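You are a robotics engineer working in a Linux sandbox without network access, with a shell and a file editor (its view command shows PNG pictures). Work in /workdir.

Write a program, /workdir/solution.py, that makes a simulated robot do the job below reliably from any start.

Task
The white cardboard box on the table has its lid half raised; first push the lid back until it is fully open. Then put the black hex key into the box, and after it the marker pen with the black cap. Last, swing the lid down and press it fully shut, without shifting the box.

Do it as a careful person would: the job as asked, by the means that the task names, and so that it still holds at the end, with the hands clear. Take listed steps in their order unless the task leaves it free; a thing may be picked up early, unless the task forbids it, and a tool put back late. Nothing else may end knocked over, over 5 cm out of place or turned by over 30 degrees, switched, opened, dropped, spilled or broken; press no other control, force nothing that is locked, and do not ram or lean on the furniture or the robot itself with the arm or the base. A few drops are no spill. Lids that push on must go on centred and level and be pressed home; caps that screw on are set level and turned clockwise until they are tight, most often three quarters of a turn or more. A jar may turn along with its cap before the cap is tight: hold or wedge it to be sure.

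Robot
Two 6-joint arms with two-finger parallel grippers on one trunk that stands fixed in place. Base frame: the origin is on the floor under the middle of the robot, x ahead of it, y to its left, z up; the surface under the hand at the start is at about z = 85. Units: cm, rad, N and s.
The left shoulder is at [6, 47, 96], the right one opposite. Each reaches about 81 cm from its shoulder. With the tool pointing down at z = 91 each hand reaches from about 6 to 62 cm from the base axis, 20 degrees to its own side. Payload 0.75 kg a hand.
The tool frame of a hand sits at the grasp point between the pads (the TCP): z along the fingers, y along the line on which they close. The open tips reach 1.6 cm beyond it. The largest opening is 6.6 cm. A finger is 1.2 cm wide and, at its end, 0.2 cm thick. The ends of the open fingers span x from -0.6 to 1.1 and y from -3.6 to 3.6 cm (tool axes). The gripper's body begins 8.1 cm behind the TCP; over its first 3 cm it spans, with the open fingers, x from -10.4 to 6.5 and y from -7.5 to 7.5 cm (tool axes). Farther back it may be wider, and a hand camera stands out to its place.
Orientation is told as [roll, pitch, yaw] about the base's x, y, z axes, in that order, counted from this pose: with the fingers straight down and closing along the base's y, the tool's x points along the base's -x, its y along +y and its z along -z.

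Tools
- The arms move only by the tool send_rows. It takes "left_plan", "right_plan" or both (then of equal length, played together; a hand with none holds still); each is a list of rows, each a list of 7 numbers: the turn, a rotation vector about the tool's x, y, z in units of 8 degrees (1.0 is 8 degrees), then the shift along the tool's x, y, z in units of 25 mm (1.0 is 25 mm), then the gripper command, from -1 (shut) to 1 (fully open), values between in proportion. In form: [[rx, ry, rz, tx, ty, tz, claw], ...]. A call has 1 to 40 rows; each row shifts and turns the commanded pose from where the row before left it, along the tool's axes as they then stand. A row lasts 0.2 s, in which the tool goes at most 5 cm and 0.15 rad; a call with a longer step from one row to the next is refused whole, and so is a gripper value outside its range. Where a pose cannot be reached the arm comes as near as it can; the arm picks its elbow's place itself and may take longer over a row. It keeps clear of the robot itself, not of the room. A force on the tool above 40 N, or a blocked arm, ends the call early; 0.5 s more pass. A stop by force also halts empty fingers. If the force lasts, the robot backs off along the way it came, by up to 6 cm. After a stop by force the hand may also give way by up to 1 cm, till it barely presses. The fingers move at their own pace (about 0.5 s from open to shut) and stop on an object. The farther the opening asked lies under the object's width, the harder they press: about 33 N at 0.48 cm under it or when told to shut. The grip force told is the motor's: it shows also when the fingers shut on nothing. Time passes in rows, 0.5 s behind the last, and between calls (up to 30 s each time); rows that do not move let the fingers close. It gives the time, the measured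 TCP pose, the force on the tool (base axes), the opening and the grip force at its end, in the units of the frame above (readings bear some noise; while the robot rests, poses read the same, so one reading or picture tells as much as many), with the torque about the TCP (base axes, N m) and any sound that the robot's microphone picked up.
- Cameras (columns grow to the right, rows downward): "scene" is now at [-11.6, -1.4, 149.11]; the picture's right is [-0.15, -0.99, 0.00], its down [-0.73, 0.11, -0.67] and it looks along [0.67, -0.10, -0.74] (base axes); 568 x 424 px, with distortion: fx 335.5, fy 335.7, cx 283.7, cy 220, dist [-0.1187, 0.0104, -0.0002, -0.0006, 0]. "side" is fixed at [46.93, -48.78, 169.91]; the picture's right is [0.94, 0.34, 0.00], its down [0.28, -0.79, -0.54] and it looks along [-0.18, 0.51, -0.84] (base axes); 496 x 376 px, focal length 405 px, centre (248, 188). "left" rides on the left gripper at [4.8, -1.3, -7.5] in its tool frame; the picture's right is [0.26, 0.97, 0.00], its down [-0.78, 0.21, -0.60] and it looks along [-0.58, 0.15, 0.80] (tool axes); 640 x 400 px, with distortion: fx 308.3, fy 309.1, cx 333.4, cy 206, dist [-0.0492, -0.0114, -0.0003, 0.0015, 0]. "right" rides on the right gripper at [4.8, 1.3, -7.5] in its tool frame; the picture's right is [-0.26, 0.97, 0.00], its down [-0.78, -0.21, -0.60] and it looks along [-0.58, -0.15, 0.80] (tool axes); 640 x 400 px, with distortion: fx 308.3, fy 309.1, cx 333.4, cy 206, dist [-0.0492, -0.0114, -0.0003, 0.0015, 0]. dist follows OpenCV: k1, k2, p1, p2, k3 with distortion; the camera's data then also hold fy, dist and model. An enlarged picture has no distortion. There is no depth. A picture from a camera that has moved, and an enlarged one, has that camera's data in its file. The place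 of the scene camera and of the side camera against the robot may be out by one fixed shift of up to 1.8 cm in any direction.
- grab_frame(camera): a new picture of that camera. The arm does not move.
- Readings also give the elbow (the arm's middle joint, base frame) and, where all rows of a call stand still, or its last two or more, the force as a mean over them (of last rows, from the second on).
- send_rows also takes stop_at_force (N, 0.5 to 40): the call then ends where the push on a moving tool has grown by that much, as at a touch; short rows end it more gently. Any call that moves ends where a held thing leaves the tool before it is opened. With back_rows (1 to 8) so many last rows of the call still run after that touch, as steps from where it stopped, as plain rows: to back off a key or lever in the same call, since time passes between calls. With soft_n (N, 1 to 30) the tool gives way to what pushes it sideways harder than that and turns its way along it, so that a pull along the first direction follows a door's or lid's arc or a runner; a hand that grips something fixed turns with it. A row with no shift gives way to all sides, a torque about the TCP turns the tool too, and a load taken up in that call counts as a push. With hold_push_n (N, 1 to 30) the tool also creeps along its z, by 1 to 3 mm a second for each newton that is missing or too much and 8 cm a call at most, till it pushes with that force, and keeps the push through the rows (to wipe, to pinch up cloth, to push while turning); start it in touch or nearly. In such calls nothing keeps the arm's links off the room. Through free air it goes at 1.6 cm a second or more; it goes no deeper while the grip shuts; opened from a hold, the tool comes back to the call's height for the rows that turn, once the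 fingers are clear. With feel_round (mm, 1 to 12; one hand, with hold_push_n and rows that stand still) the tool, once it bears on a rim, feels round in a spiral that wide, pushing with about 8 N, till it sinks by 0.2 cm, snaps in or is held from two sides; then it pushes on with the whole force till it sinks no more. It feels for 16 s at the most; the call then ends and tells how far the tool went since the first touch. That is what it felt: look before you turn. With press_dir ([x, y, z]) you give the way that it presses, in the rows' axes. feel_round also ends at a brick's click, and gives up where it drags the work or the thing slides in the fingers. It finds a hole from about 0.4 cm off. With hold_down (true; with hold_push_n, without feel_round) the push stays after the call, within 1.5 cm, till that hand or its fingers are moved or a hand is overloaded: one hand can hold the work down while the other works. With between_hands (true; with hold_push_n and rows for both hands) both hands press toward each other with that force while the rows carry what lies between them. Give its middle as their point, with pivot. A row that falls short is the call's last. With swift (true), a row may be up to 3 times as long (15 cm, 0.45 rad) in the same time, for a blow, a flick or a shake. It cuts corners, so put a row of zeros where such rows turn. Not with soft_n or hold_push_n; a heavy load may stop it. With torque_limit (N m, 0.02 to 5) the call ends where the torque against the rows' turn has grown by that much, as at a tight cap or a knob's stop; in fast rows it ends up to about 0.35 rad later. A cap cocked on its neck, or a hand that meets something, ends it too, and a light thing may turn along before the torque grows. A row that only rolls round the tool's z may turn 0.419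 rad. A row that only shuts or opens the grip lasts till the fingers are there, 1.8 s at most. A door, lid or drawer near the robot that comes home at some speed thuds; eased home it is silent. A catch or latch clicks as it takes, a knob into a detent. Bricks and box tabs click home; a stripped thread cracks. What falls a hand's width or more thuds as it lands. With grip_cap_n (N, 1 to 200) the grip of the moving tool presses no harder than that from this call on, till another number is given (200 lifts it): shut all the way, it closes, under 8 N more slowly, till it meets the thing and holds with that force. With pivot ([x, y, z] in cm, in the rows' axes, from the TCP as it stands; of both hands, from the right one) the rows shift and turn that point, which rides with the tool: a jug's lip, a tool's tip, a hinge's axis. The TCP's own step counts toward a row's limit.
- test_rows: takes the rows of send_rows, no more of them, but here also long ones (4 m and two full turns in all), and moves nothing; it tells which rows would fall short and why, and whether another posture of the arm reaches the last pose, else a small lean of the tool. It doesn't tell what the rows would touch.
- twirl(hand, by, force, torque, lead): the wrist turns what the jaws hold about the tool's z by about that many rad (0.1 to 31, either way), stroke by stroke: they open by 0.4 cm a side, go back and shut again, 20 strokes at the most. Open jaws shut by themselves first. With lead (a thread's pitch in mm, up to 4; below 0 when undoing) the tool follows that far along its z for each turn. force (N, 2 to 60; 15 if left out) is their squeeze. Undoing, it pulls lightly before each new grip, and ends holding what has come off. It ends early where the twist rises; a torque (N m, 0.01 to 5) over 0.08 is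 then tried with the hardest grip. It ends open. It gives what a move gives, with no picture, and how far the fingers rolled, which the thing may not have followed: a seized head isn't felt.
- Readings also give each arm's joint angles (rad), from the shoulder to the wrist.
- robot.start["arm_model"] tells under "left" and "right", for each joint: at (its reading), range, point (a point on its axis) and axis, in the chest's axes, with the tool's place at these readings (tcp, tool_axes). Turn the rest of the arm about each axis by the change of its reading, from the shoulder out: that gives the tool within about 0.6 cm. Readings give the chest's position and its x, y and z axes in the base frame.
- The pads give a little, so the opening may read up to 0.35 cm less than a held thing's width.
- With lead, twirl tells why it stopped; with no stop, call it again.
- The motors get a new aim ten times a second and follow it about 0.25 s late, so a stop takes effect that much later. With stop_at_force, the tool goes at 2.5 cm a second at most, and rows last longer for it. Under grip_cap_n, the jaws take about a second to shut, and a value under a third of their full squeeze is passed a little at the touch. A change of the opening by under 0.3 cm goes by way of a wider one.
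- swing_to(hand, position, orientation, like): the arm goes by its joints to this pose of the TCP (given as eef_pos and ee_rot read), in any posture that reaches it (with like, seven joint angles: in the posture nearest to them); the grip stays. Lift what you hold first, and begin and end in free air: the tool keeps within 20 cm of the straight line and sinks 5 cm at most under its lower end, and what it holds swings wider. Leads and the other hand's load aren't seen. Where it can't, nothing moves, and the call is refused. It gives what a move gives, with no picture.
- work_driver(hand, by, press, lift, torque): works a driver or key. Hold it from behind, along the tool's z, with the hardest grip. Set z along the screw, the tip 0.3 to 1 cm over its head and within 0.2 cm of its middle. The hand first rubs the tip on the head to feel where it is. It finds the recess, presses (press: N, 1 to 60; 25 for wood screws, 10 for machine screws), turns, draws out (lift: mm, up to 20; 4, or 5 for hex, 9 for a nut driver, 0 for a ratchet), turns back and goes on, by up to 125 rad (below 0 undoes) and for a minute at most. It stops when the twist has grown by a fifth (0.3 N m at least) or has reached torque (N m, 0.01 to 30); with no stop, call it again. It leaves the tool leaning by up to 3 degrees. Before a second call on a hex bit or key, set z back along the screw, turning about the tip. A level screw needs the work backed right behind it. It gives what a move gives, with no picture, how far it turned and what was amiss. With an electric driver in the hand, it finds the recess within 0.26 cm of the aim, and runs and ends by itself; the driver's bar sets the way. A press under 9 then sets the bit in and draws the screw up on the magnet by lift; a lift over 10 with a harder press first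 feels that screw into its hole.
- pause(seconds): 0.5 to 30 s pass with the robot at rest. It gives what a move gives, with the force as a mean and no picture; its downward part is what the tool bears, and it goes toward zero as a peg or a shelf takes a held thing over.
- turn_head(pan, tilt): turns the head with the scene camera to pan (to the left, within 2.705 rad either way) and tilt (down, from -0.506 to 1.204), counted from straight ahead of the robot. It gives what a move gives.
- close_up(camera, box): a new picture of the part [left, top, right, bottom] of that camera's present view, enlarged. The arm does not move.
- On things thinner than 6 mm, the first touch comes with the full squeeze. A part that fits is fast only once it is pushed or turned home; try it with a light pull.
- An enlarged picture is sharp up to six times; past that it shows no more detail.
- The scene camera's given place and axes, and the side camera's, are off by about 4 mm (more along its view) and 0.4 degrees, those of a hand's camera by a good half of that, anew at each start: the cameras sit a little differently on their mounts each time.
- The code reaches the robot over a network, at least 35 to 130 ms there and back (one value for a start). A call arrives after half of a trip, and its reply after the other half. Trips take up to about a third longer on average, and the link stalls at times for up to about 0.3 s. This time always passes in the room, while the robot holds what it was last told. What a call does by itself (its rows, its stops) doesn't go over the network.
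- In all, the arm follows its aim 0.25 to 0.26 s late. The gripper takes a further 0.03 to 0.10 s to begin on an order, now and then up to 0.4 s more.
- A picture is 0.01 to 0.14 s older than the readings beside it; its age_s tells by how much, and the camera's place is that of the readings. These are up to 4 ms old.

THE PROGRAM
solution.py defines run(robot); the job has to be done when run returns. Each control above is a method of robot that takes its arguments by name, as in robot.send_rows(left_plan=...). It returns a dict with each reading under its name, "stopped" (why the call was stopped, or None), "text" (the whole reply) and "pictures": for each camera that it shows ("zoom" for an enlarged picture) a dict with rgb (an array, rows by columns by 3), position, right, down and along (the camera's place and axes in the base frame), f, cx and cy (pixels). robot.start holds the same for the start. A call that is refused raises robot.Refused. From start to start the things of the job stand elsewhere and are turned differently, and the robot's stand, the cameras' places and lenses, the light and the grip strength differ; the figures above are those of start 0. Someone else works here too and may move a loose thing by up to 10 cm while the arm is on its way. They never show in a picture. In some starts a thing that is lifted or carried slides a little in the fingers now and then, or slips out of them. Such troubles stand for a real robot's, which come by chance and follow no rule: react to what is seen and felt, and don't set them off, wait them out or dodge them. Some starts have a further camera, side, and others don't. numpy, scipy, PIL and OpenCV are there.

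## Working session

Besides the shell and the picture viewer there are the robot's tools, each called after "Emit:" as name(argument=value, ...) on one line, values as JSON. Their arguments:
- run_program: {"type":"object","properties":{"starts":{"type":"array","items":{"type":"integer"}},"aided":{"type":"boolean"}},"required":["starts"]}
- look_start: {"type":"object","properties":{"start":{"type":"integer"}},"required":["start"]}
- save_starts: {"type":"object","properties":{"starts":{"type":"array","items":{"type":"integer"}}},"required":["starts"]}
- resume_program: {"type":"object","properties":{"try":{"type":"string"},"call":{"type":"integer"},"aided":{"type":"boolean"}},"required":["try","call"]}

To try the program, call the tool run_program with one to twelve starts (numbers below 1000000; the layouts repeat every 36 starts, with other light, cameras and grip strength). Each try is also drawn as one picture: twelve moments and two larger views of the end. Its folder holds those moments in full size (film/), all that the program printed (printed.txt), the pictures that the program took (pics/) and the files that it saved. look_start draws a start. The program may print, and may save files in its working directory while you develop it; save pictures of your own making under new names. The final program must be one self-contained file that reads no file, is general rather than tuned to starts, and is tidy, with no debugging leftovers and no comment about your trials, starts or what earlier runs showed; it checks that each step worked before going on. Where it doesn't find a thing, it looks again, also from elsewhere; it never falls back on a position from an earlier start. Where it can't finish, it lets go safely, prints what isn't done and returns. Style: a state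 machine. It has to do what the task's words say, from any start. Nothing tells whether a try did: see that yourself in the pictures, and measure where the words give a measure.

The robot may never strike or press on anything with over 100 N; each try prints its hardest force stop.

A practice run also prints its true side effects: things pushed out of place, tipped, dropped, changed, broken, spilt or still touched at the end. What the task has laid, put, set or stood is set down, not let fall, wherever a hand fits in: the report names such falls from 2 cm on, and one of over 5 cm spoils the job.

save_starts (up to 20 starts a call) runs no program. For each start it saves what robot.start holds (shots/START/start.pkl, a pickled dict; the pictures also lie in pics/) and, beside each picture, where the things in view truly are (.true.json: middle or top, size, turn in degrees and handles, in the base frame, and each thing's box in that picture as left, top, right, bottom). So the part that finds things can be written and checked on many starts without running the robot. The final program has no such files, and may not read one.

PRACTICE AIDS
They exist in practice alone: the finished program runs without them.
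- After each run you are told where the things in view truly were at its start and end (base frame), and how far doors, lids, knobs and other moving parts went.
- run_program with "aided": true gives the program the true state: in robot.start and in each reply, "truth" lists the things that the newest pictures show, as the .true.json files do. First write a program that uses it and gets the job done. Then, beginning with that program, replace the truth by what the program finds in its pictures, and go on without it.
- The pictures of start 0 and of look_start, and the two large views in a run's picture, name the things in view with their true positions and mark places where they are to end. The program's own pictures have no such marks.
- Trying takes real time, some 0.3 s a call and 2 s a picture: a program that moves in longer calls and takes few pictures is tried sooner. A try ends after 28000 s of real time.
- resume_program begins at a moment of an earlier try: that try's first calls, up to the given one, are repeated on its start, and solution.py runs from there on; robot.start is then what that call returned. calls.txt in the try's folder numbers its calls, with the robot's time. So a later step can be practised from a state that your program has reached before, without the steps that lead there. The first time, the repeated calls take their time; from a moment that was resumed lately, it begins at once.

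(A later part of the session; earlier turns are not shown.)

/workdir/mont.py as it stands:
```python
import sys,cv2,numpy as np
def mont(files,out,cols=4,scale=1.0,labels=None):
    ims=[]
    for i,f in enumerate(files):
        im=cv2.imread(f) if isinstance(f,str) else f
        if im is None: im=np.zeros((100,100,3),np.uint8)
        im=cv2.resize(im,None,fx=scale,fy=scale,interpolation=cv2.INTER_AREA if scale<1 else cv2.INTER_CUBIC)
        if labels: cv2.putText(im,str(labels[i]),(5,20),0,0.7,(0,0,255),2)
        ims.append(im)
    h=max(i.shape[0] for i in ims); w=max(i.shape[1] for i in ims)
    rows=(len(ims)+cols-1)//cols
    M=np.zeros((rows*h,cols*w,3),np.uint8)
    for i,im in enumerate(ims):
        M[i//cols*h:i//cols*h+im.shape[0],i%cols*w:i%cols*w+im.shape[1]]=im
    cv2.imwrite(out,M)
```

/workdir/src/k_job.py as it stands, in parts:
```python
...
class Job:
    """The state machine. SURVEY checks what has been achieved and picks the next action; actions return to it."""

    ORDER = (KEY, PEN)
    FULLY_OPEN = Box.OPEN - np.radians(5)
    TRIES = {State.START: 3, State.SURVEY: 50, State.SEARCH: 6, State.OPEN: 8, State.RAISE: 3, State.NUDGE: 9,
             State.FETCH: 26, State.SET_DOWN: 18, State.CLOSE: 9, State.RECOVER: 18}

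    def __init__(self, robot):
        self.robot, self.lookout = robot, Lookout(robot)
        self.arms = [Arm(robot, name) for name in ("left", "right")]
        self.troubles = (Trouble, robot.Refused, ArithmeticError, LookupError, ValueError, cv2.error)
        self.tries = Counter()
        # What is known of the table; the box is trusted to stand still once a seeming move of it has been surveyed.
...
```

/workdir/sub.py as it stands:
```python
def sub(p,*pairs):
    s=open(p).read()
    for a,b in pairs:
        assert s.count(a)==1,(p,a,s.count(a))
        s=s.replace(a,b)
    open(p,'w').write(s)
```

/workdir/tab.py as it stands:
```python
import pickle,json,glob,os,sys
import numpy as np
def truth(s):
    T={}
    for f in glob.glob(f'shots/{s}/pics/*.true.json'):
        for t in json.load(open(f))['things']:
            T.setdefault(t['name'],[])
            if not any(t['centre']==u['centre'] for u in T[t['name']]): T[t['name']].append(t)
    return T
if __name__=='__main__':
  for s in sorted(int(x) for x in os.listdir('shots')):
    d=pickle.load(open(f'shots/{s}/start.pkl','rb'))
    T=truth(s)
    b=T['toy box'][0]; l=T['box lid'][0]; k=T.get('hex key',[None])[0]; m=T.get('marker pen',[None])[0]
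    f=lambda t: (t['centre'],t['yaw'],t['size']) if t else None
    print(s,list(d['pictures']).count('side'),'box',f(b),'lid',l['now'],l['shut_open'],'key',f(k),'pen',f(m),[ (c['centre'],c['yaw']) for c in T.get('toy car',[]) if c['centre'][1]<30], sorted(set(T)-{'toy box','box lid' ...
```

```bash
cd /workdir; cat src/h_plan.py
```

```text
# ---------------------------------------------------------------- planning: ways and looks

def reach_cost(arm, frames):
    return strain(arm.reach.slack(frames).min(axis=-1), 0.5, 4.0, 1.0)


def drop_risk(bench, x, height):
    """The cost of carrying a thing for a cm: should it slip, it bounces about as far as it falls."""
    return 0.001 * height + 0.06 * np.exp(np.minimum((bench.edge - x) / np.maximum(0.9 * height, 1.0), 1.0))


def plan_way_in(arm, wary):
    """Waypoints to the parking place.

    A hand so far out at the side that the bench's post may stand in its way goes close round its shoulder; if wary,
    so does any hand beyond the shoulder.
    """
    pose, outward = arm.pose, np.sign(arm.mount[1])
    beside = outward * (pose[1] - arm.mount[1])
    if beside < (5 if wary else 22):
        return arm.parking[None]
    drawn_back = np.r_[arm.mount[:2] + (0, outward * max(beside, 14)), pose[2:4], 0, 0]
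    arc = [np.r_[arm.mount + 14 * heading(outward * bearing) + 20 * UP, outward * yaw, 0, 0]
           for bearing, yaw in ((1.6, -0.2), (1.1, -0.6), (0.6, -0.6))]
    return np.array([drawn_back, *arc, arm.parking])


def plan_route(bench, arm, goal, effort):
    """Three waypoints from where the hand is to a pose, the least gap on the way to each, and the route's cost."""
    start, hand, loaded = arm.pose, hand_balls(arm.opening), len(arm.load) > 0
    near_end = np.linspace(0.15, 1, 7)[:, None] ** 1.6

    def margins(poses):
        """The gaps to the table, round the hand and round its load; and the arm's slack."""
        frames = tool_frame(poses)
        height = height_of(frames, np.vstack([hand, arm.load]))
        gaps = [1.5 * (height - 1.5) if loaded else 0.5 * height, bench.room(*arm.reach.filled(frames, hand))]
        if loaded:
            gaps.append(bench.room(frames.to_world(arm.load[:, :3]), arm.load[:, 3]))
        return np.array(gaps), arm.reach.slack(frames)

    def path_of(numbers):
        first, second = arm.reach.raised(start, *numbers.T[:5]), arm.reach.raised(goal, *numbers.T[5:])
        return np.concatenate([start + near_end * (first - start)[:, None], between(first, second, count),
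                               goal + near_end[-2::-1] * (second - goal)[:, None]], axis=1)

    def needed(path, end, gaps_there):
        """The gaps to keep, which grow with the distance from a tight end of the route."""
        least, away = np.minimum(0.6 * gaps_there, gaps_there - 0.3), length(path[..., :3] - end[:3])
        return np.maximum(np.minimum(least + 0.08 * away, 1.8), np.minimum(least + 0.4 * away, 0.3))

    def cost(numbers):
        path = path_of(numbers)
        gaps, slack = margins(path)
        spare = (gaps - np.minimum(needed(path, start, start_gaps), needed(path, goal, goal_gaps))).min(axis=0)
        toll = 0.012 + loaded * drop_risk(bench, path[:, 1:, 0], path[:, 1:, 2] - TABLE)
        return (strain(spare.min(axis=1), 0.0, 2.0, 0.6) + 1.5 * np.exp(-0.5 * np.maximum(spare, 0)).mean(axis=1)
                + strain(slack.min(axis=1), least_slack, least_slack + 2, 0.5)
                + (toll * apart(path[:, 1:], path[:, :-1])).sum(axis=1))

    (start_gaps, start_slack), (goal_gaps, goal_slack) = margins(start[None, None]), margins(goal[None, None])
    least_slack = min(0.5, start_slack.min() - 0.3, goal_slack.min() - 0.3)
    count = 6 + int(length(goal[:3] - start[:3]) / 2.5 + 4 * abs(goal[3] - start[3]))
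    bounds = [(0, 24), (-4, 24), (-0.3, 0.6), (-12, 12), (-0.4, 0.4)] * 2
    numbers, total = optimise(cost, bounds, 400 * effort, np.zeros(10), rounds=10)
    path = path_of(numbers[None])[0]
    gaps = [part.min() for part in np.split(margins(path)[0].min(axis=0), [7, 7 + count])]
    return np.array([path[6], path[6 + count], goal]), gaps, total


def sees(box, arm, frames, points):
    """Which points the camera of the open hand sees from these frames."""
    hidden = arm.eye.lookup(arm.behind_fingers(WIDE), arm.eye.project(frames.to_local(points)), True)
    return ~hidden & ~box.hides(box.to_local(points), box.to_local(frames.to_world(arm.eye.position[None])))


def plan_look(bench, arm, points, distance, like=None):
    """A pose from which the open hand's camera sees most of these points, not unlike a given one, and its cost."""
    eye, middle = arm.eye, points.mean(axis=0)
    balls, bearing = hand_balls(WIDE), arm.reach.bearing(middle)
    turn, keep_turn = (np.array([bearing, 0, 0]), 0.05) if like is None else (like[3:], 0.35)

    def poses(numbers):
        turned = np.c_[np.zeros((len(numbers), 3)), numbers[:, :3]]
        spot = eye.position + numbers[:, 5:] * unit(eye.rays(numbers[:, 3:5]))
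        return shifted(turned, middle - apply(tool_frame(turned).axes, spot))

    def cost(numbers):
        frames = tool_frame(poses(numbers))
        seen, sight = sees(bench.box, arm, frames, points), unit(frames.to_world(eye.position[None])[:, 0] - middle)
        gap = np.minimum(bench.room(*arm.reach.filled(frames, balls)), height_of(frames, balls))
        return (4 * (1 - seen.mean(axis=1)) + 1.5 * (1 - sight[:, 2])
                + 0.8 * np.abs(numbers[:, 5] / distance - 1) + keep_turn * np.abs(numbers[:, 0] - turn[0])
                + 0.5 * length(numbers[:, 1:3] - turn[1:]) + reach_cost(arm, frames[:, None])
                + strain(gap, 2.5 if arm.looks else 4.5, 6.5, 0.4))

    bounds = [(bearing - 2.8, bearing + 2.8), (-1, 1), (-1, 1), (0.2 * eye.width, 0.8 * eye.width),
              (0.1 * eye.height, 0.8 * eye.height), (0.9 * distance, 55)]
    numbers, total = optimise(cost, bounds, 2000)
    return arm.reach.poses(tool_frame(poses(numbers[None])[0])), total


# ---------------------------------------------------------------- planning: the lid

class Stroke:
    """One push that swings the lid from one angle to another, with the shut fingers or one of the open ones.

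    Its nine numbers: the tool's yaw and lean, the fingertip's place along and out from the hinge, and how much the
    yaw, the lean and the latter change on the way.
    """

    STAND_OFF, DRAW_BACK = 1.6, 4.0

    def __init__(self, bench, arm, end, finger):
        self.bench, self.box, self.arm, self.end = bench, bench.box, arm, end
        self.pressing = end == 0
        self.start = max(self.box.lid, np.radians(12)) if self.pressing else self.box.lid
        self.side = 1 if end > self.start else -1
        self.opening = WIDE if finger else 0.0
        self.tip = TIP + finger * WIDE / 2 * LEFT
        self.pusher = np.vstack([finger_balls(self.opening, side) for side in (-1, 1) if side != -finger])
        self.balls = np.vstack([self.pusher, body_balls()] + ([finger_balls(WIDE, -finger)] if finger else []))
        bearing = arm.reach.bearing(self.box.origin)
        places = [(-4, 4), (9.2, 9.7)] if self.pressing else [(-8.6, 8.6), (5.5, 9.7)]
        bounds = [(bearing - 2.8, bearing + 2.8), (-1.1, 1.1), (-1.1, 1.1), *places,
                  (-0.6, 0.6), (-0.6, 0.6), (-0.6, 0.6), (0, 0) if self.pressing else (-2, 2)]
        self.numbers, self.cost = optimise(self._cost, bounds, 1600)

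    def _touch(self, along, out, off):
        """How far the finger's balls must stand back from the lid to just touch it."""
        radii = self.pusher[:, 3]
        beyond = np.maximum(np.abs(along) - Box.HALF_LENGTH, 0) ** 2 + np.maximum(out - Box.LID, 0) ** 2
        flap = Box.FLAP * (out > Box.LID - 0.6) * (self.side > 0)
        back = flap - self.side * off + np.sqrt(np.maximum(radii ** 2 - beyond, 0))
        return np.where(beyond < radii ** 2, back, -4.0).max(axis=-1)

    def _poses(self, numbers, count):
        """The poses from hovering before the push to hovering after it, their lid angles, and the contact's slant."""
        shares = np.linspace(0, 1, count)[:, None]
        lids = self.start + shares[:, 0] * (self.end - self.start)
        now = numbers[:, None, :5] + shares * np.insert(numbers[:, None, 5:], 3, 0, axis=-1)
        turned = np.concatenate([np.zeros(now.shape[:2] + (3,)), now[..., :3]], axis=-1)
        axes = tool_frame(turned).axes
        outward, inner = Box.lid_axes(lids)
        away = self.side * inner @ self.box.axes.T
        place = self.box.to_world(Box.HINGE + now[..., 3:4] * AHEAD + now[..., 4:] * outward) - apply(axes, self.tip)
        local = self.box.to_local(Frame(place, axes).to_world(self.pusher[:, :3])).astype(np.float32)
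        along, out, off = self.box.from_lid(local, np.float32(lids[:, None]))
        back = self._touch(along, out, off)
        misses = ((1, 0), (-1, 0), (0, -1), (0, 1 if self.pressing else 2.3))
        slants = [np.abs(self._touch(along + a, out + b, off) - back) / abs(a + b) for a, b in misses]
        pushing = shifted(turned, place + back[..., None] * away)
        ready = shifted(pushing[:, [0, -1]], self.STAND_OFF * away[[0, -1]])
        hover = shifted(ready, -self.DRAW_BACK * axes[:, [0, -1]][..., 2])
        poses = np.concatenate([hover[:, :1], ready[:, :1], pushing, ready[:, 1:], hover[:, 1:]], axis=1)
        return poses, np.pad(lids, 2, "edge"), np.max(slants, axis=(0, 2))

    def _cost(self, numbers):
        poses, lids, slant = self._poses(numbers, 3 + int(abs(self.end - self.start) / 0.3))
        frames = tool_frame(poses)
        to_lid, to_rest = self.bench.gaps(*self.arm.reach.filled(frames, self.balls), lids[:, None])
        to_lid[:, 1:-1, :len(self.pusher)] = np.inf
        to_rest[:, :, :len(self.pusher)] += 0.6 * self.pressing
        gap = np.minimum(np.minimum(to_lid, to_rest).min(axis=-1), height_of(frames, self.balls)).min(axis=-1)
        leverage = np.minimum(numbers[:, 4], numbers[:, 4] + numbers[:, 8])
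        lean = length(poses[..., 4:])
        return (strain(gap, 0.9, 2.6) + strain(-slant, -1.3, 0.0, 1.5) + strain(leverage, 5.0, 10.0, 0.4)
                + reach_cost(self.arm, frames) + 0.1 * length(numbers[:, 5:8]) + 0.15 * lean.max(axis=1) ** 2
                + self.pressing * (0.04 * np.abs(numbers[:, 3]) + 0.7 * lean[:, -1] ** 2))

    def path(self):
        poses, _, _ = self._poses(self.numbers[None], 2 + int(abs(self.end - self.start) / 0.09))
        return self.arm.reach.poses(tool_frame(poses[0]))


def plan_stroke(bench, arms, ends):
    """The best push toward the first of these lid angles, or if that is awkward toward a later one."""
    best = None
    for rank, end in enumerate(ends):
        for finger in (0,) if end == 0 else (0, 1, -1):
            for arm in arms:
                if length(bench.box.origin - arm.mount) < 86:
                    stroke = Stroke(bench, arm, end, finger)
                    stroke.cost += 0.35 * rank
                    best = stroke if best is None or stroke.cost < best.cost else best
            if best is not None and best.cost < 0.75 + 0.35 * rank:
                return best
    return best


# ---------------------------------------------------------------- planning: the key and the pen
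#
# A grip is four numbers: how far along a handle, the tool's pitch and roll against it, and a choice of the handle
# and of which way round the hand is.

def grip_bounds(kind, most_pitch=0.65):
    return [(0, 1), (-most_pitch, most_pitch), (-kind.most_roll, kind.most_roll), (0, 2 * len(kind.handles) - 0.01)]


def grip_frame(thing, grips):
    """The tool's frame in the thing's, with a fingertip just down on the table."""
    share, pitch, roll, choice = np.moveaxis(grips, -1, 0)
    handle, radius = thing.kind.handles[choice.astype(int) // 2] * (1, thing.side, 1), thing.kind.radius
    along = handle[..., 1, :] - handle[..., 0, :]
    axes = (about(UP, np.arctan2(along[..., 1], along[..., 0])) @ about(AHEAD, roll) @ about(LEFT, pitch)
            @ about(UP, np.pi * np.floor(choice)) @ POINTING_DOWN)
    x, y, z = np.moveaxis(np.abs(axes[..., 2, :]), -1, 0)
    depth = TIP[2] - (radius - 0.55 * x - (radius + 0.2) * y) / z
    return Frame(handle[..., 0, :] + share[..., None] * along - apply(axes, stack(TIP[0], 0.0, depth)), axes)


def grip_cost(kind, grips):
    share, pitch, roll, choice = grips.T[:4]
    leaning = 0.7 * (pitch / 0.65) ** 2 + 5 * np.maximum(np.abs(pitch) - 0.65, 0) + 0.9 * (roll / kind.most_roll) ** 2
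    return 0.7 * (share - 0.7) ** 2 + leaning + choice // 2


def approach_opening(kind):
    return 2 * kind.radius + 2.0


def release_opening(kind):
    return 2 * kind.radius + 0.7


def handling(bench, arm, thing, lying, grip, hovering, opening, lid):
    """A straight move between a hover and gripping the thing as it lies: its poses, and the hand's and thing's gaps."""
    down = arm.reach.poses(lying @ grip)
    poses = np.concatenate([down[:, None], between(down, arm.reach.raised(down, *hovering), 4)], axis=1)
    frames = tool_frame(poses)
    between_fingers = (0, 0, -2.4, opening / 2)
    hand_gap = bench.room(*arm.reach.filled(frames, np.vstack([hand_balls(opening), between_fingers])), lid, thing.kind)
    carried = (frames @ grip.inverse()[:, None]).to_world(thing.core)
    return poses, frames, carried, hand_gap, bench.room(carried, thing.kind.radius, lid, thing.kind)


def table_move(bench, arm, thing, lying, grips, back, lid):
    """Picking the thing from the table or setting it down there: the poses from the table up, and the cost."""
    kind = thing.kind
    poses, frames, _, hand_gap, thing_gap = handling(bench, arm, thing, lying, grip_frame(thing, grips), (4.5, back),
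                                                     approach_opening(kind), lid)
    squeeze = np.minimum(thing_gap.min(axis=1) - np.minimum(thing_gap[:, 0], 1.5), 0)
    return poses, (strain(hand_gap.min(axis=1), 0.4, 2.0) + reach_cost(arm, frames) + 0.02 * np.abs(back)
                   + strain(height_of(frames[:, 0], body_balls()), 1.5, 4.0) - squeeze
                   + strain(frames[:, 0].to_world(TIP[None])[:, 0, 0] - bench.edge, 0.7, 3.5))


def box_move(bench, arm, thing, grips, numbers):
    """Setting the thing down in the open box: the poses from the floor up, where it comes to lie, and the cost."""
    kind, box = thing.kind, bench.box
    x, y, yaw, pitch, roll, lift, *hovering = numbers.T
    grip = grip_frame(thing, grips)
    axes = about(UP, box.yaw + yaw) @ about(AHEAD, roll) @ about(LEFT, pitch)
    resting = Frame(box.to_world(stack(x, y, Box.FLOOR)), axes)
    lowest = np.minimum(height_of(resting, np.c_[thing.core, np.full(len(thing.core), kind.radius)]),
                        height_of(resting @ grip, hand_balls(release_opening(kind))))
    rise = Box.FLOOR + lift - lowest
    poses, frames, carried, hand_gap, thing_gap = handling(bench, arm, thing, resting.shifted(rise[:, None] * UP), grip,
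                                                           hovering, release_opening(kind), Box.OPEN)
    fall = carried[:, 0, :, 2].mean(axis=1) - TABLE - Box.FLOOR - kind.radius
    inside = -box.outside(box.to_local(carried[:, 0])).max(axis=1) - kind.radius
    over_rim = np.minimum(carried[:, -1, :, 2].min(axis=1) - TABLE - kind.radius,
                          height_of(frames[:, -1], hand_balls(0.0))) - Box.HEIGHT
    cost = (0.3 * fall ** 2 + 1.5 * np.maximum(fall - 1.5, 0) + strain(-fall, -4.0, -3.0)
            + strain(hand_gap.min(axis=1), 0.45, 1.8, 1.3)
            + strain(np.minimum(thing_gap.min(axis=1), inside), 0.6, 2.8) + strain(over_rim, 1.2, 2.2, 0.2)
            + reach_cost(arm, frames) + 0.02 * np.abs(hovering[1]) + 0.4 * np.abs(hovering[2]) + 0.2 * np.abs(roll))
    return poses, resting, cost


def plan_laying(bench, arm):
    """The poses, from the table up, of an arc that draws a dangling thing down flat on a bare place nearby."""
    start, balls = arm.pose, hand_balls(WIDE / 2)
    along, up = np.array([(9, 1.6), (9, 2.7), (9, 6), (4.5, 11), (0, 14.5)]).T * [[arm.dangling], [1]]

    def frames_of(numbers):
        x, y, yaw = numbers.T[..., None]
        return tool_frame(stack(x + along * np.cos(yaw), y + along * np.sin(yaw), TABLE + up, yaw, 0.0, 0.0))

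    def cost(numbers):
        frames = frames_of(numbers)
        return (strain(bench.room(*arm.reach.filled(frames, balls)).min(axis=1), 1.0, 4.0) + reach_cost(arm, frames)
                + strain(bench.bare_around(frames.position, None).min(axis=1), 2.5, 7.0)
                + 0.02 * apart(arm.reach.poses(frames[:, -1]), start))

    numbers, _ = optimise(cost, [(bench.front, 62), (-50, 50), (-np.pi, np.pi)], 3200)
    return arm.reach.poses(frames_of(numbers[None])[0])


Nudge = namedtuple("Nudge", "cost arm down sweep away")


def plan_nudge(bench, arm, thing):
    """A sweep of the shut fingertips over the table that pushes a thing out into the open.

    Its poses come in three parts: from the table up at its beginning, along the table, and the hover at its end.
    """
    kind, box, balls = thing.kind, bench.box, hand_balls(0.0)
    middle, bearing = thing.points.mean(axis=0), arm.reach.bearing(thing.frame.position)

    def rate(numbers):
        direction, aside, distance = numbers.T[:3]
        ahead, across = heading(direction)[:, None], heading(direction + np.pi / 2)[:, None]
        on_line = middle + aside[:, None, None] * across
        along, beside = dot(thing.points - on_line, ahead), dot(thing.points - on_line, across)
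        # Were the fingers to meet the thing much later for being a little off their line, they would glance off it.
        met = [np.where(np.abs(beside - off) < kind.radius + 0.5, along, 20).min(axis=1) for off in (-0.5, 0, 0.5)]
        first = np.min(met, axis=0).clip(max=6)
        run = np.linspace(-1.8, distance, 8).T[..., None]
        tips = on_line + (first[:, None, None] - kind.radius + run) * ahead + (0.3 - kind.radius) * UP
        turned = np.c_[np.zeros((len(numbers), 3)), numbers[:, 3:]][:, None]
        axes = tool_frame(turned).axes
        sweep = shifted(turned, tips - apply(axes, TIP))
        hovers = shifted(sweep[:, [0, -1]], -4.5 * axes[..., 2])
        descent = between(hovers[:, 0], sweep[:, 0], 4)
        frames = tool_frame(np.concatenate([hovers[:, :1], descent, sweep[:, 1:], hovers[:, 1:]], axis=1))
        pushed = thing.points + (np.maximum(run, 0) * ahead)[:, :, None]
        free = np.minimum(box.outside(box.to_local(pushed)), bench.clutter_gaps(pushed, kind)).min(axis=2).clip(max=2)
        for_hand = (strain(bench.room(*arm.reach.filled(frames, balls), without=kind).min(axis=1), 0.2, 1.5)
                    + strain(height_of(frames[:, 4], body_balls()), 1.5, 4.0) + reach_cost(arm, frames)
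                    + 0.5 * length(numbers[:, 4:]) ** 2)
        for_push = (strain(first - np.max(met, axis=0), -2.0, 0.0, 2.0) + 20 * (free[:, 0] - free.min(axis=1))
                    + 0.3 * np.abs(aside) + 0.03 * distance)
        for_end = (strain(bench.bare_around(pushed[:, -1].mean(axis=1), kind), 0.5, 7.0, 3.0)
                   + strain(-length(pushed[:, -1] - arm.mount).max(axis=1), -76, -60))
        return for_hand + for_push + for_end, frames

    bounds = [(-np.pi, np.pi), (-3, 3), (3, 16), (bearing - 2.8, bearing + 2.8), (-0.8, 0.8), (-0.8, 0.8)]
    numbers, cost = optimise(lambda pool: rate(pool)[0], bounds, 3200)
    poses = arm.reach.poses(rate(numbers[None])[1][0])
    return Nudge(cost, arm, poses[4::-1], poses[5:-1], poses[-1:])


Carry = namedtuple("Carry", "cost legs grip pick put spot numbers")
BACK = (-2.0, 4.0)


def plan_carry(bench, thing, legs, seed=()):
    """The first of the carries that take the thing into the box.

    Each leg is an arm and the lid's angle at the time. The last leg ends in the box; any before it end on the table,
    where the next leg's arm can pick the thing up. The numbers begin with this grip and end with that arm's.
    """
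    kind, (arm, lid) = thing.kind, legs[0]

    def into_box(grips, numbers):
        put, resting, cost = box_move(bench, arm, thing, grips, numbers)
        return put, resting, cost, 0.0

    def onto_table(grips, numbers):
        (x, y, yaw, back), onward = numbers.T[:4], numbers[:, 4:]
        lying = Frame(stack(x, y, TABLE + kind.radius), about(UP, yaw))
        put, cost = table_move(bench, arm, thing, lying, grips, back, lid)
        _, onward_cost = table_move(bench, legs[1][0], thing, lying, onward[:, :4], onward[:, 4], legs[1][1])
        bare = bench.bare_around(lying.to_world(thing.core), kind).min(axis=1) - kind.radius
        cost = cost + strain(bare, 0.3, 3.5, 0.7) + 25 * drop_risk(bench, x, 11.0) - 0.4
        return put, lying, cost, onward_cost + 1.5 * grip_cost(kind, onward)

    def rate(numbers):
        grips = numbers[:, :4]
        pick, pick_cost = table_move(bench, arm, thing, thing.frame, grips, numbers[:, 4], lid)
        put, lying, cost, later = (onto_table if legs[1:] else into_box)(grips, numbers[:, 5:])
        return cost + pick_cost + grip_cost(kind, grips), later, pick, put, lying

    bounds = grip_bounds(kind, 0.9 if length(thing.frame.position - arm.mount) > 67 else 0.65) + [BACK]
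    if legs[1:]:
        bounds += [(bench.front + 1, 62), (-35, 35), (-4.0, 4.0), BACK, *grip_bounds(kind), BACK]
    else:
        bounds += [(-4.5, 4.5), (-2.5, 2.5), (-np.pi / 2, 1.5 * np.pi), (-0.3, 0.3), (-0.5, 0.5), (0.5, 3.5),
                   (8.0, 13.0), (-2.0, 7.0), (-0.1, 0.4)]
    numbers, _ = optimise(lambda pool: sum(rate(pool)[:2]), bounds, 3200, seed, rounds=20)
    cost, _, pick, put, lying = rate(numbers[None])
    spot = Thing(kind, *lying.position[0, :2], np.arctan2(*lying.axes[0, 1::-1, 0]), thing.side)
    return Carry(cost[0], legs, numbers[:4], pick[0], put[0], spot, numbers)


def plan_chain(bench, thing, legs, seed, budget):
    """The first carry, with the cost of all the legs; planning stops where the budget is spent."""
    carry = plan_carry(bench, thing, legs, seed)
    if carry.cost >= IMPOSSIBLE:
        return carry._replace(cost=np.inf)
    if len(legs) == 1 or carry.cost >= budget:
        return carry
    onward = plan_chain(bench, carry.spot, legs[1:], carry.numbers[-5:], budget - carry.cost)
    return carry._replace(cost=carry.cost + onward.cost)


def best_chain(bench, thing, arms, lid, detour, seed):
    """The best way into the box, or None. With the lid not yet open, it begins with a move on the table.

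    Every stop on the table adds the detour to the cost.
    """
    def nearest_first(place, most):
        near = [arm for arm in arms if length(place - arm.mount) < most]
        return sorted(near, key=lambda arm: length(place - arm.mount))

    takers, pickers = nearest_first(bench.box.origin, 76), nearest_first(thing.frame.position, 81)
    chains = [[(arm, lid)] for arm in pickers if arm in takers and lid == Box.OPEN]
    chains += [[(arm, lid), (taker, Box.OPEN)] for taker in takers for arm in pickers]
    chains += [[(arm, lid), (taker, lid), (taker, Box.OPEN)] for taker in takers[:1] for arm in pickers
               if arm is not taker and lid != Box.OPEN]
    best, least = None, np.inf
    for legs in chains:
        extra = detour * (len(legs) - 1)
        if least > extra + 0.7 * len(legs) + 0.5:
            carry = plan_chain(bench, thing, legs, seed, least - extra)
            if carry.cost + extra < least:
                least = carry.cost + extra
                best = carry._replace(cost=least)
    return best
```

```bash
cd /workdir; cat t34.py; sed -n 1,70p src/e_things.py; cat build.py
```

```text
import sys
exec(open('dev.py').read())
def show(b,t,n,arms):
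    im=top_view(b,12); k=12
    px=lambda p:(int((b.CELLS[1]-.5-(p[1]-b.CORNER[1]))*k),int((b.CELLS[0]-.5-(p[0]-b.CORNER[0]))*k))
    if n is not None:
        fr=tool_frame(np.vstack([n.down[:1],n.sweep])); tips=fr.to_world(TIP[None])[:,0]
        cv2.arrowedLine(im,px(tips[0]),px(tips[-1]),(0,0,255) if n.cost<10 else (0,200,255),2)
        cv2.line(im,px(tips[0]),px(fr[0].to_world(np.array([[0,0,-8.]]))[0]),(0,150,0),2)
    c=px(b.box.origin); im=np.pad(im,((300,300),(300,300),(0,0)))[c[1]+20:c[1]+580,c[0]+20:c[0]+580]
    return cv2.resize(im,None,fx=.6,fy=.6,interpolation=cv2.INTER_AREA)
ims=[]
b,arms=load_bench('runs/042_start306/bench_231.pkl'); t=b.things[KEY]
c=best_chain(b,t,arms,Box.OPEN,0.8,()); print('306',c and c.cost)
n=min((plan_nudge(b,a,t) for a in arms),key=lambda n:n.cost); print(n.cost,n.arm.name,n.down[0]); ims.append(show(b,t,n,arms))
rng=np.random.default_rng(int(sys.argv[1]))
fs=sorted(glob.glob('runs/042_start3*/bench_*.pkl'))
while len(ims)<12:
    f=fs[rng.integers(len(fs))]; b,arms=load_bench(f)
    if b.box.lid<2.5: continue
    kind=(KEY,PEN)[rng.integers(2)]; box=b.box
    # against a wall that faces the right arm
    w=rng.integers(4); nrm=[(1,0),(-1,0),(0,-1),(0,1)][w]; N=box.axes@np.r_[nrm,0]
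    if N[1]>0.3 or w==3: continue
    yaw=np.arctan2(N[1],N[0])+np.pi/2+np.pi*rng.integers(2)+rng.normal()*0.1; side=kind.sides[rng.integers(len(kind.sides))]
    p=box.origin+np.cross(UP,N)*rng.uniform(-4,4)
    for d in np.arange(5,20,.1):
        t=Thing(kind,*(p+d*N)[:2],yaw,side)
        if box.outside(box.to_local(t.points)).min()>kind.radius: break
    if t.points[:,0].min()<b.front: continue
    b.note(kind,t); t0=time.time()
    n=min((plan_nudge(b,a,t) for a in arms),key=lambda n:n.cost); t1=time.time()
    c=None
    print(len(ims),f[9:],kind.name,'carry',c and round(c.cost,1),'nudge',round(n.cost,1),n.arm.name,n.down[0],f'{t1-t0:.1f}s',flush=True); ims.append(show(b,t,n,arms))
cv2.imwrite(f'v/nudge{sys.argv[1]}.png',np.vstack([np.hstack(ims[i:i+4]) for i in range(0,12,4)]))
# ---------------------------------------------------------------- the key and the pen

def strokes_of(lines, count):
    """Evenly spaced points on lines given as (x, y) to (x, y), in the plane z = 0."""
    ends = np.array(lines, float)
    return np.pad(np.linspace(ends[:, :2], ends[:, 2:], count, axis=1), ((0, 0), (0, 0), (0, 1)))


class Kind:
    """The shape and looks of a long thing, as lines in its own frame: x along it, z up as it lies.

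    Some lines look black and others blank, but for a few spare ones where something else may lie close by.
    """

    def __init__(self, name, radius, core, black, blank, spare, handles, most_roll, sides):
        self.name, self.radius, self.spare, self.most_roll, self.sides = name, radius, spare, most_roll, sides
        self.handles = strokes_of(handles, 2)
        self.core = strokes_of(core, 6).reshape(-1, 3)
        self.black, self.blank = strokes_of(black, 6), strokes_of(blank, 6)


KEY = Kind("hex key", 0.25,
           core=[(-4.5, 0, -0.5, 0), (0.5, 0, 4.5, 0), (4.5, 0.6, 4.5, 3.1)],
           black=[(-4.5, 0, -2, 0), (-1.5, 0, 1, 0), (1.5, 0, 4, 0), (4.5, 0.8, 4.5, 3.1)],
           blank=[(-4.5, -0.7, 0, -0.7), (0.5, -0.7, 4.5, -0.7), (-4.5, 0.7, -1, 0.7), (-0.5, 0.7, 3.2, 0.7),
                  (-5.2, 0, -6.2, 0), (5.2, 0, 5.2, 3.2), (3.8, 1.1, 3.8, 3.2), (4.5, 3.9, 4.5, 4.9)],
           spare=1, handles=[(-3.0, 0, 2.3, 0), (4.5, 1.9, 4.5, 2.3)], most_roll=0.22, sides=(1, -1))
PEN = Kind("marker pen", 0.9,
           core=[(-5.85, 0, -0.5, 0), (0.5, 0, 5.85, 0)],
           black=[(2.3, 0.6, 6.4, 0.6), (2.3, -0.6, 6.4, -0.6), (2.3, 0, 6.4, 0), (-6.35, -0.45, -6.35, 0.45)],
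           blank=[(-5.5, 0.3, 1.5, 0.3), (-5.5, -0.3, 1.5, -0.3), (1.4, -0.5, 1.4, 0.5), (2.3, 1.7, 6.5, 1.7),
                  (2.3, -1.7, 6.5, -1.7), (8.9, -1, 8.9, 1), (-8.9, -1, -8.9, 1), (-7.5, 1.7, -5, 1.7),
                  (-7.5, -1.7, -5, -1.7)],
           spare=2, handles=[(-3.0, 0, 0.5, 0)], most_roll=0.45, sides=(1,))


class Thing:
    """A key or pen where it lies; side tells which way up, likeness how well a picture bore it out."""

    def __init__(self, kind, x, y, yaw, side, likeness=1.0):
        self.kind, self.yaw, self.side, self.likeness = kind, yaw, side, likeness
        self.frame = Frame((x, y, TABLE + kind.radius), about(UP, yaw))
        self.core = kind.core * (1, side, 1)
        self.points = self.frame.to_world(self.core)

    def cover(self, view, margin):
        return view.cover(self.points, np.full(len(self.points), self.kind.radius + margin))

    def surroundings(self):
        """Points on the thing and just round it, all of which a look at it should take in."""
        return self.frame.to_world(self.kind.blank[:, [0, -1]].reshape(-1, 3) * (1.1, 1.3 * self.side, 1))


class Shades:
    """A picture laid flat over a patch of the table, to seek a kind of thing: how black and blank each place is."""

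    PER_CM = 8

    def __init__(self, kind, view, hidden, bench, middle, half):
        self.kind, self.low, box = kind, middle[:2] - half, bench.box
        steps = np.arange(0, 2 * half, 1 / self.PER_CM)
        places = stack(self.low[0] + steps[:, None], self.low[1] + steps, TABLE + kind.radius)
        pixels, x = view.project(places), places[:, :1, 0]
        self.on_table = (x > bench.edge - 0.5) & (x < bench.FARTHEST)
        if kind is KEY and PEN in bench.things:
            hidden = hidden | bench.things[PEN].cover(view, 0.3)
        behind = box.hides(box.to_local(places[2::4, 2::4]), box.to_local(view.position))
        behind = cv2.resize(behind.astype(np.uint8), pixels.shape[:2], interpolation=cv2.INTER_NEAREST)
        self.known = view.lookup(view.valid & ~hidden, pixels, False) & ~grow(behind, 2)
        rgb = cv2.GaussianBlur(sample(view.rgb, pixels).astype(np.float32), (0, 0), 0.8)
import glob,sys
parts=[open(f).read().strip('\n') for f in sorted(glob.glob('/workdir/src/*.py'))]
txt='\n\n\n'.join(parts)+'\n'
if 'dev' in sys.argv: txt+='\n\n'+open('/workdir/devtail.py').read()
for a in sys.argv[1:]:
    if a.endswith('.py'): txt+='\n\n'+open(a).read()
open('/workdir/solution.py','w').write(txt); compile(txt,'solution.py','exec'); print(len(txt.splitlines()),'lines')
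```

```bash
cd /workdir; python - <<'E'
from sub import sub
sub('src/h_plan.py',("""                    + 0.3 * np.abs(aside) + 0.03 * distance)""","""                    + 10 * kind.radius ** 2 * np.abs(np.sin(2 * (direction - thing.yaw)))
                    + 0.3 * np.abs(aside) + 0.03 * distance)"""),
("""    \"\"\"A sweep of the shut fingertips over the table that pushes a thing out into the open.
""","""    \"\"\"A sweep of the shut fingertips over the table that pushes a thing out into the open, a thick one squarely.
"""))
sub('src/k_job.py',("State.SEARCH: 6,","State.SEARCH: 9,"))
E
awk 'length>120' src/*.py; python build.py dev; timeout 400 python t34.py 5
```

```text
2144 lines
306 None
2.5396965119088044 right [ 48.23 -10.32  86.75   3.     0.03   0.44]
1 start307/bench_450.pkl hex key carry None nudge 51.3 left [57.9   8.92 86.44  0.35  0.27 -0.73] 4.4s
2 start309/bench_265.pkl hex key carry None nudge 1.4 right [33.26  2.03 86.75 -0.87  0.37  0.24] 4.1s
3 start302/bench_410.pkl marker pen carry None nudge 15.3 right [40.74  0.77 86.65  0.98 -0.    0.68] 4.0s
4 start304/bench_454.pkl hex key carry None nudge 26.7 right [54.24 -7.98 86.8   2.08  0.1   0.45] 3.6s
5 start302/bench_108.pkl marker pen carry None nudge 23.0 right [42.7   2.85 86.57  0.9   0.07  0.76] 3.8s
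6 start303/bench_342.pkl hex key carry None nudge 1.3 right [46.56 -5.04 86.69 -1.75  0.33  0.27] 3.8s
7 start306/bench_231.pkl marker pen carry None nudge 39.3 right [ 56.8  -13.28  86.67   1.99   0.51   0.19] 3.6s
8 start304/bench_174.pkl hex key carry None nudge 3.2 right [57.48 -9.54 86.76  2.14  0.32  0.32] 4.0s
9 start305/bench_222.pkl marker pen carry None nudge 1.4 right [31.47  9.13 86.67  2.58  0.4   0.32] 3.5s
10 start310/bench_318.pkl hex key carry None nudge 1.4 right [ 54.76 -11.24  86.8    1.95   0.22   0.37] 2.7s
11 start306/bench_174.pkl marker pen carry None nudge 4.1 right [ 54.44 -11.11  86.82   1.46   0.26   0.36] 2.4s
```

```bash
cd /workdir; grep -n "IMPOSSIBLE =" src/*.py; grep -n -A8 "^def strain" src/*.py; cp v/nudge5.png v/nudge5_new.png; sed -e 's/+ 10 \* kind.radius \*\* 2/+ 0 * kind.radius ** 2/' -i solution.py; timeout 400 python t34.py 5; cat dev.py | head -20
```

```text
src/a_head.py:20:IMPOSSIBLE = 10.0
src/a_head.py:93:def strain(value, least, ample, weight=1.0):
src/a_head.py-94-    """A cost that fades as a margin grows from the least to an ample one, and soars short of the least."""
src/a_head.py-95-    share = (value - least) / (ample - least)
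src/a_head.py-96-    return weight * np.exp(-3 * np.maximum(share, 0)) + 40 * np.maximum(-share, 0)
src/a_head.py-97-
src/a_head.py-98-
src/a_head.py-99-def optimise(cost, bounds, count, seed=(), rounds=14):
src/a_head.py-100-    """The cheapest numbers within bounds, and their cost.
src/a_head.py-101-
306 None
2.5396965119088044 right [ 48.23 -10.32  86.75   3.     0.03   0.44]
1 start307/bench_450.pkl hex key carry None nudge 51.3 left [57.9   8.92 86.44  0.35  0.27 -0.73] 3.5s
2 start309/bench_265.pkl hex key carry None nudge 1.4 right [33.26  2.03 86.75 -0.87  0.37  0.24] 3.4s
3 start302/bench_410.pkl marker pen carry None nudge 15.3 right [40.74  0.77 86.65  0.98 -0.    0.68] 3.8s
4 start304/bench_454.pkl hex key carry None nudge 26.7 right [54.24 -7.98 86.8   2.08  0.1   0.45] 3.9s
5 start302/bench_108.pkl marker pen carry None nudge 23.0 right [42.7   2.85 86.57  0.9   0.07  0.76] 3.7s
6 start303/bench_342.pkl hex key carry None nudge 1.3 right [46.56 -5.04 86.69 -1.75  0.33  0.27] 3.7s
7 start306/bench_231.pkl marker pen carry None nudge 39.3 right [ 56.8  -13.28  86.67   1.99   0.51   0.19] 3.6s
8 start304/bench_174.pkl hex key carry None nudge 3.2 right [57.48 -9.54 86.76  2.14  0.32  0.32] 3.6s
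9 start305/bench_222.pkl marker pen carry None nudge 1.4 right [31.47  9.13 86.67  2.58  0.4   0.32] 4.0s
10 start310/bench_318.pkl hex key carry None nudge 1.4 right [ 54.76 -11.24  86.8    1.95   0.22   0.37] 4.1s
11 start306/bench_174.pkl marker pen carry None nudge 4.1 right [ 54.44 -11.11  86.82   1.46   0.26   0.36] 3.3s
import json,cv2,numpy as np,glob,pickle,time,os,sys
for _f in sorted(glob.glob('/workdir/src/*.py')): exec(compile(open(_f).read(),_f,'exec'))
from mont import *
from tab import truth
np.set_printoptions(precision=2,suppress=True,linewidth=180)
def load(f):
    p=json.load(open(f.replace('.png','.json'))); p['rgb']=cv2.imread(f)[...,::-1]; return p
def start(s): return pickle.load(open(f'/workdir/shots/{s}/start.pkl','rb'))
def true_box(s):
    T=truth(s if os.path.exists(f'shots/{s}') else s%36); b=T['toy box'][0]
    return Box(*b['centre'][:2],np.radians(b['yaw']),np.radians(74.9))
def draw(v,b,k=1,crop=False):
    im=cv2.resize(v.rgb[...,::-1],None,fx=k,fy=k,interpolation=cv2.INTER_CUBIC)
    P,D=b.outline(0.7); h=b.hides(P,b.to_local(v.position)); px=v.project(b.to_world(P[~h]))*k+(k-1)/2
    for p in px: cv2.circle(im,tuple(np.rint(np.clip(p,-9e3,9e3)).astype(int)),1,(0,0,255),-1)
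    if crop:
        c=px.mean(0).astype(int); im=im[max(0,c[1]-crop):c[1]+crop,max(0,c[0]-crop):c[0]+crop]
    return im
class Fake:
    class Refused(Exception): pass
```

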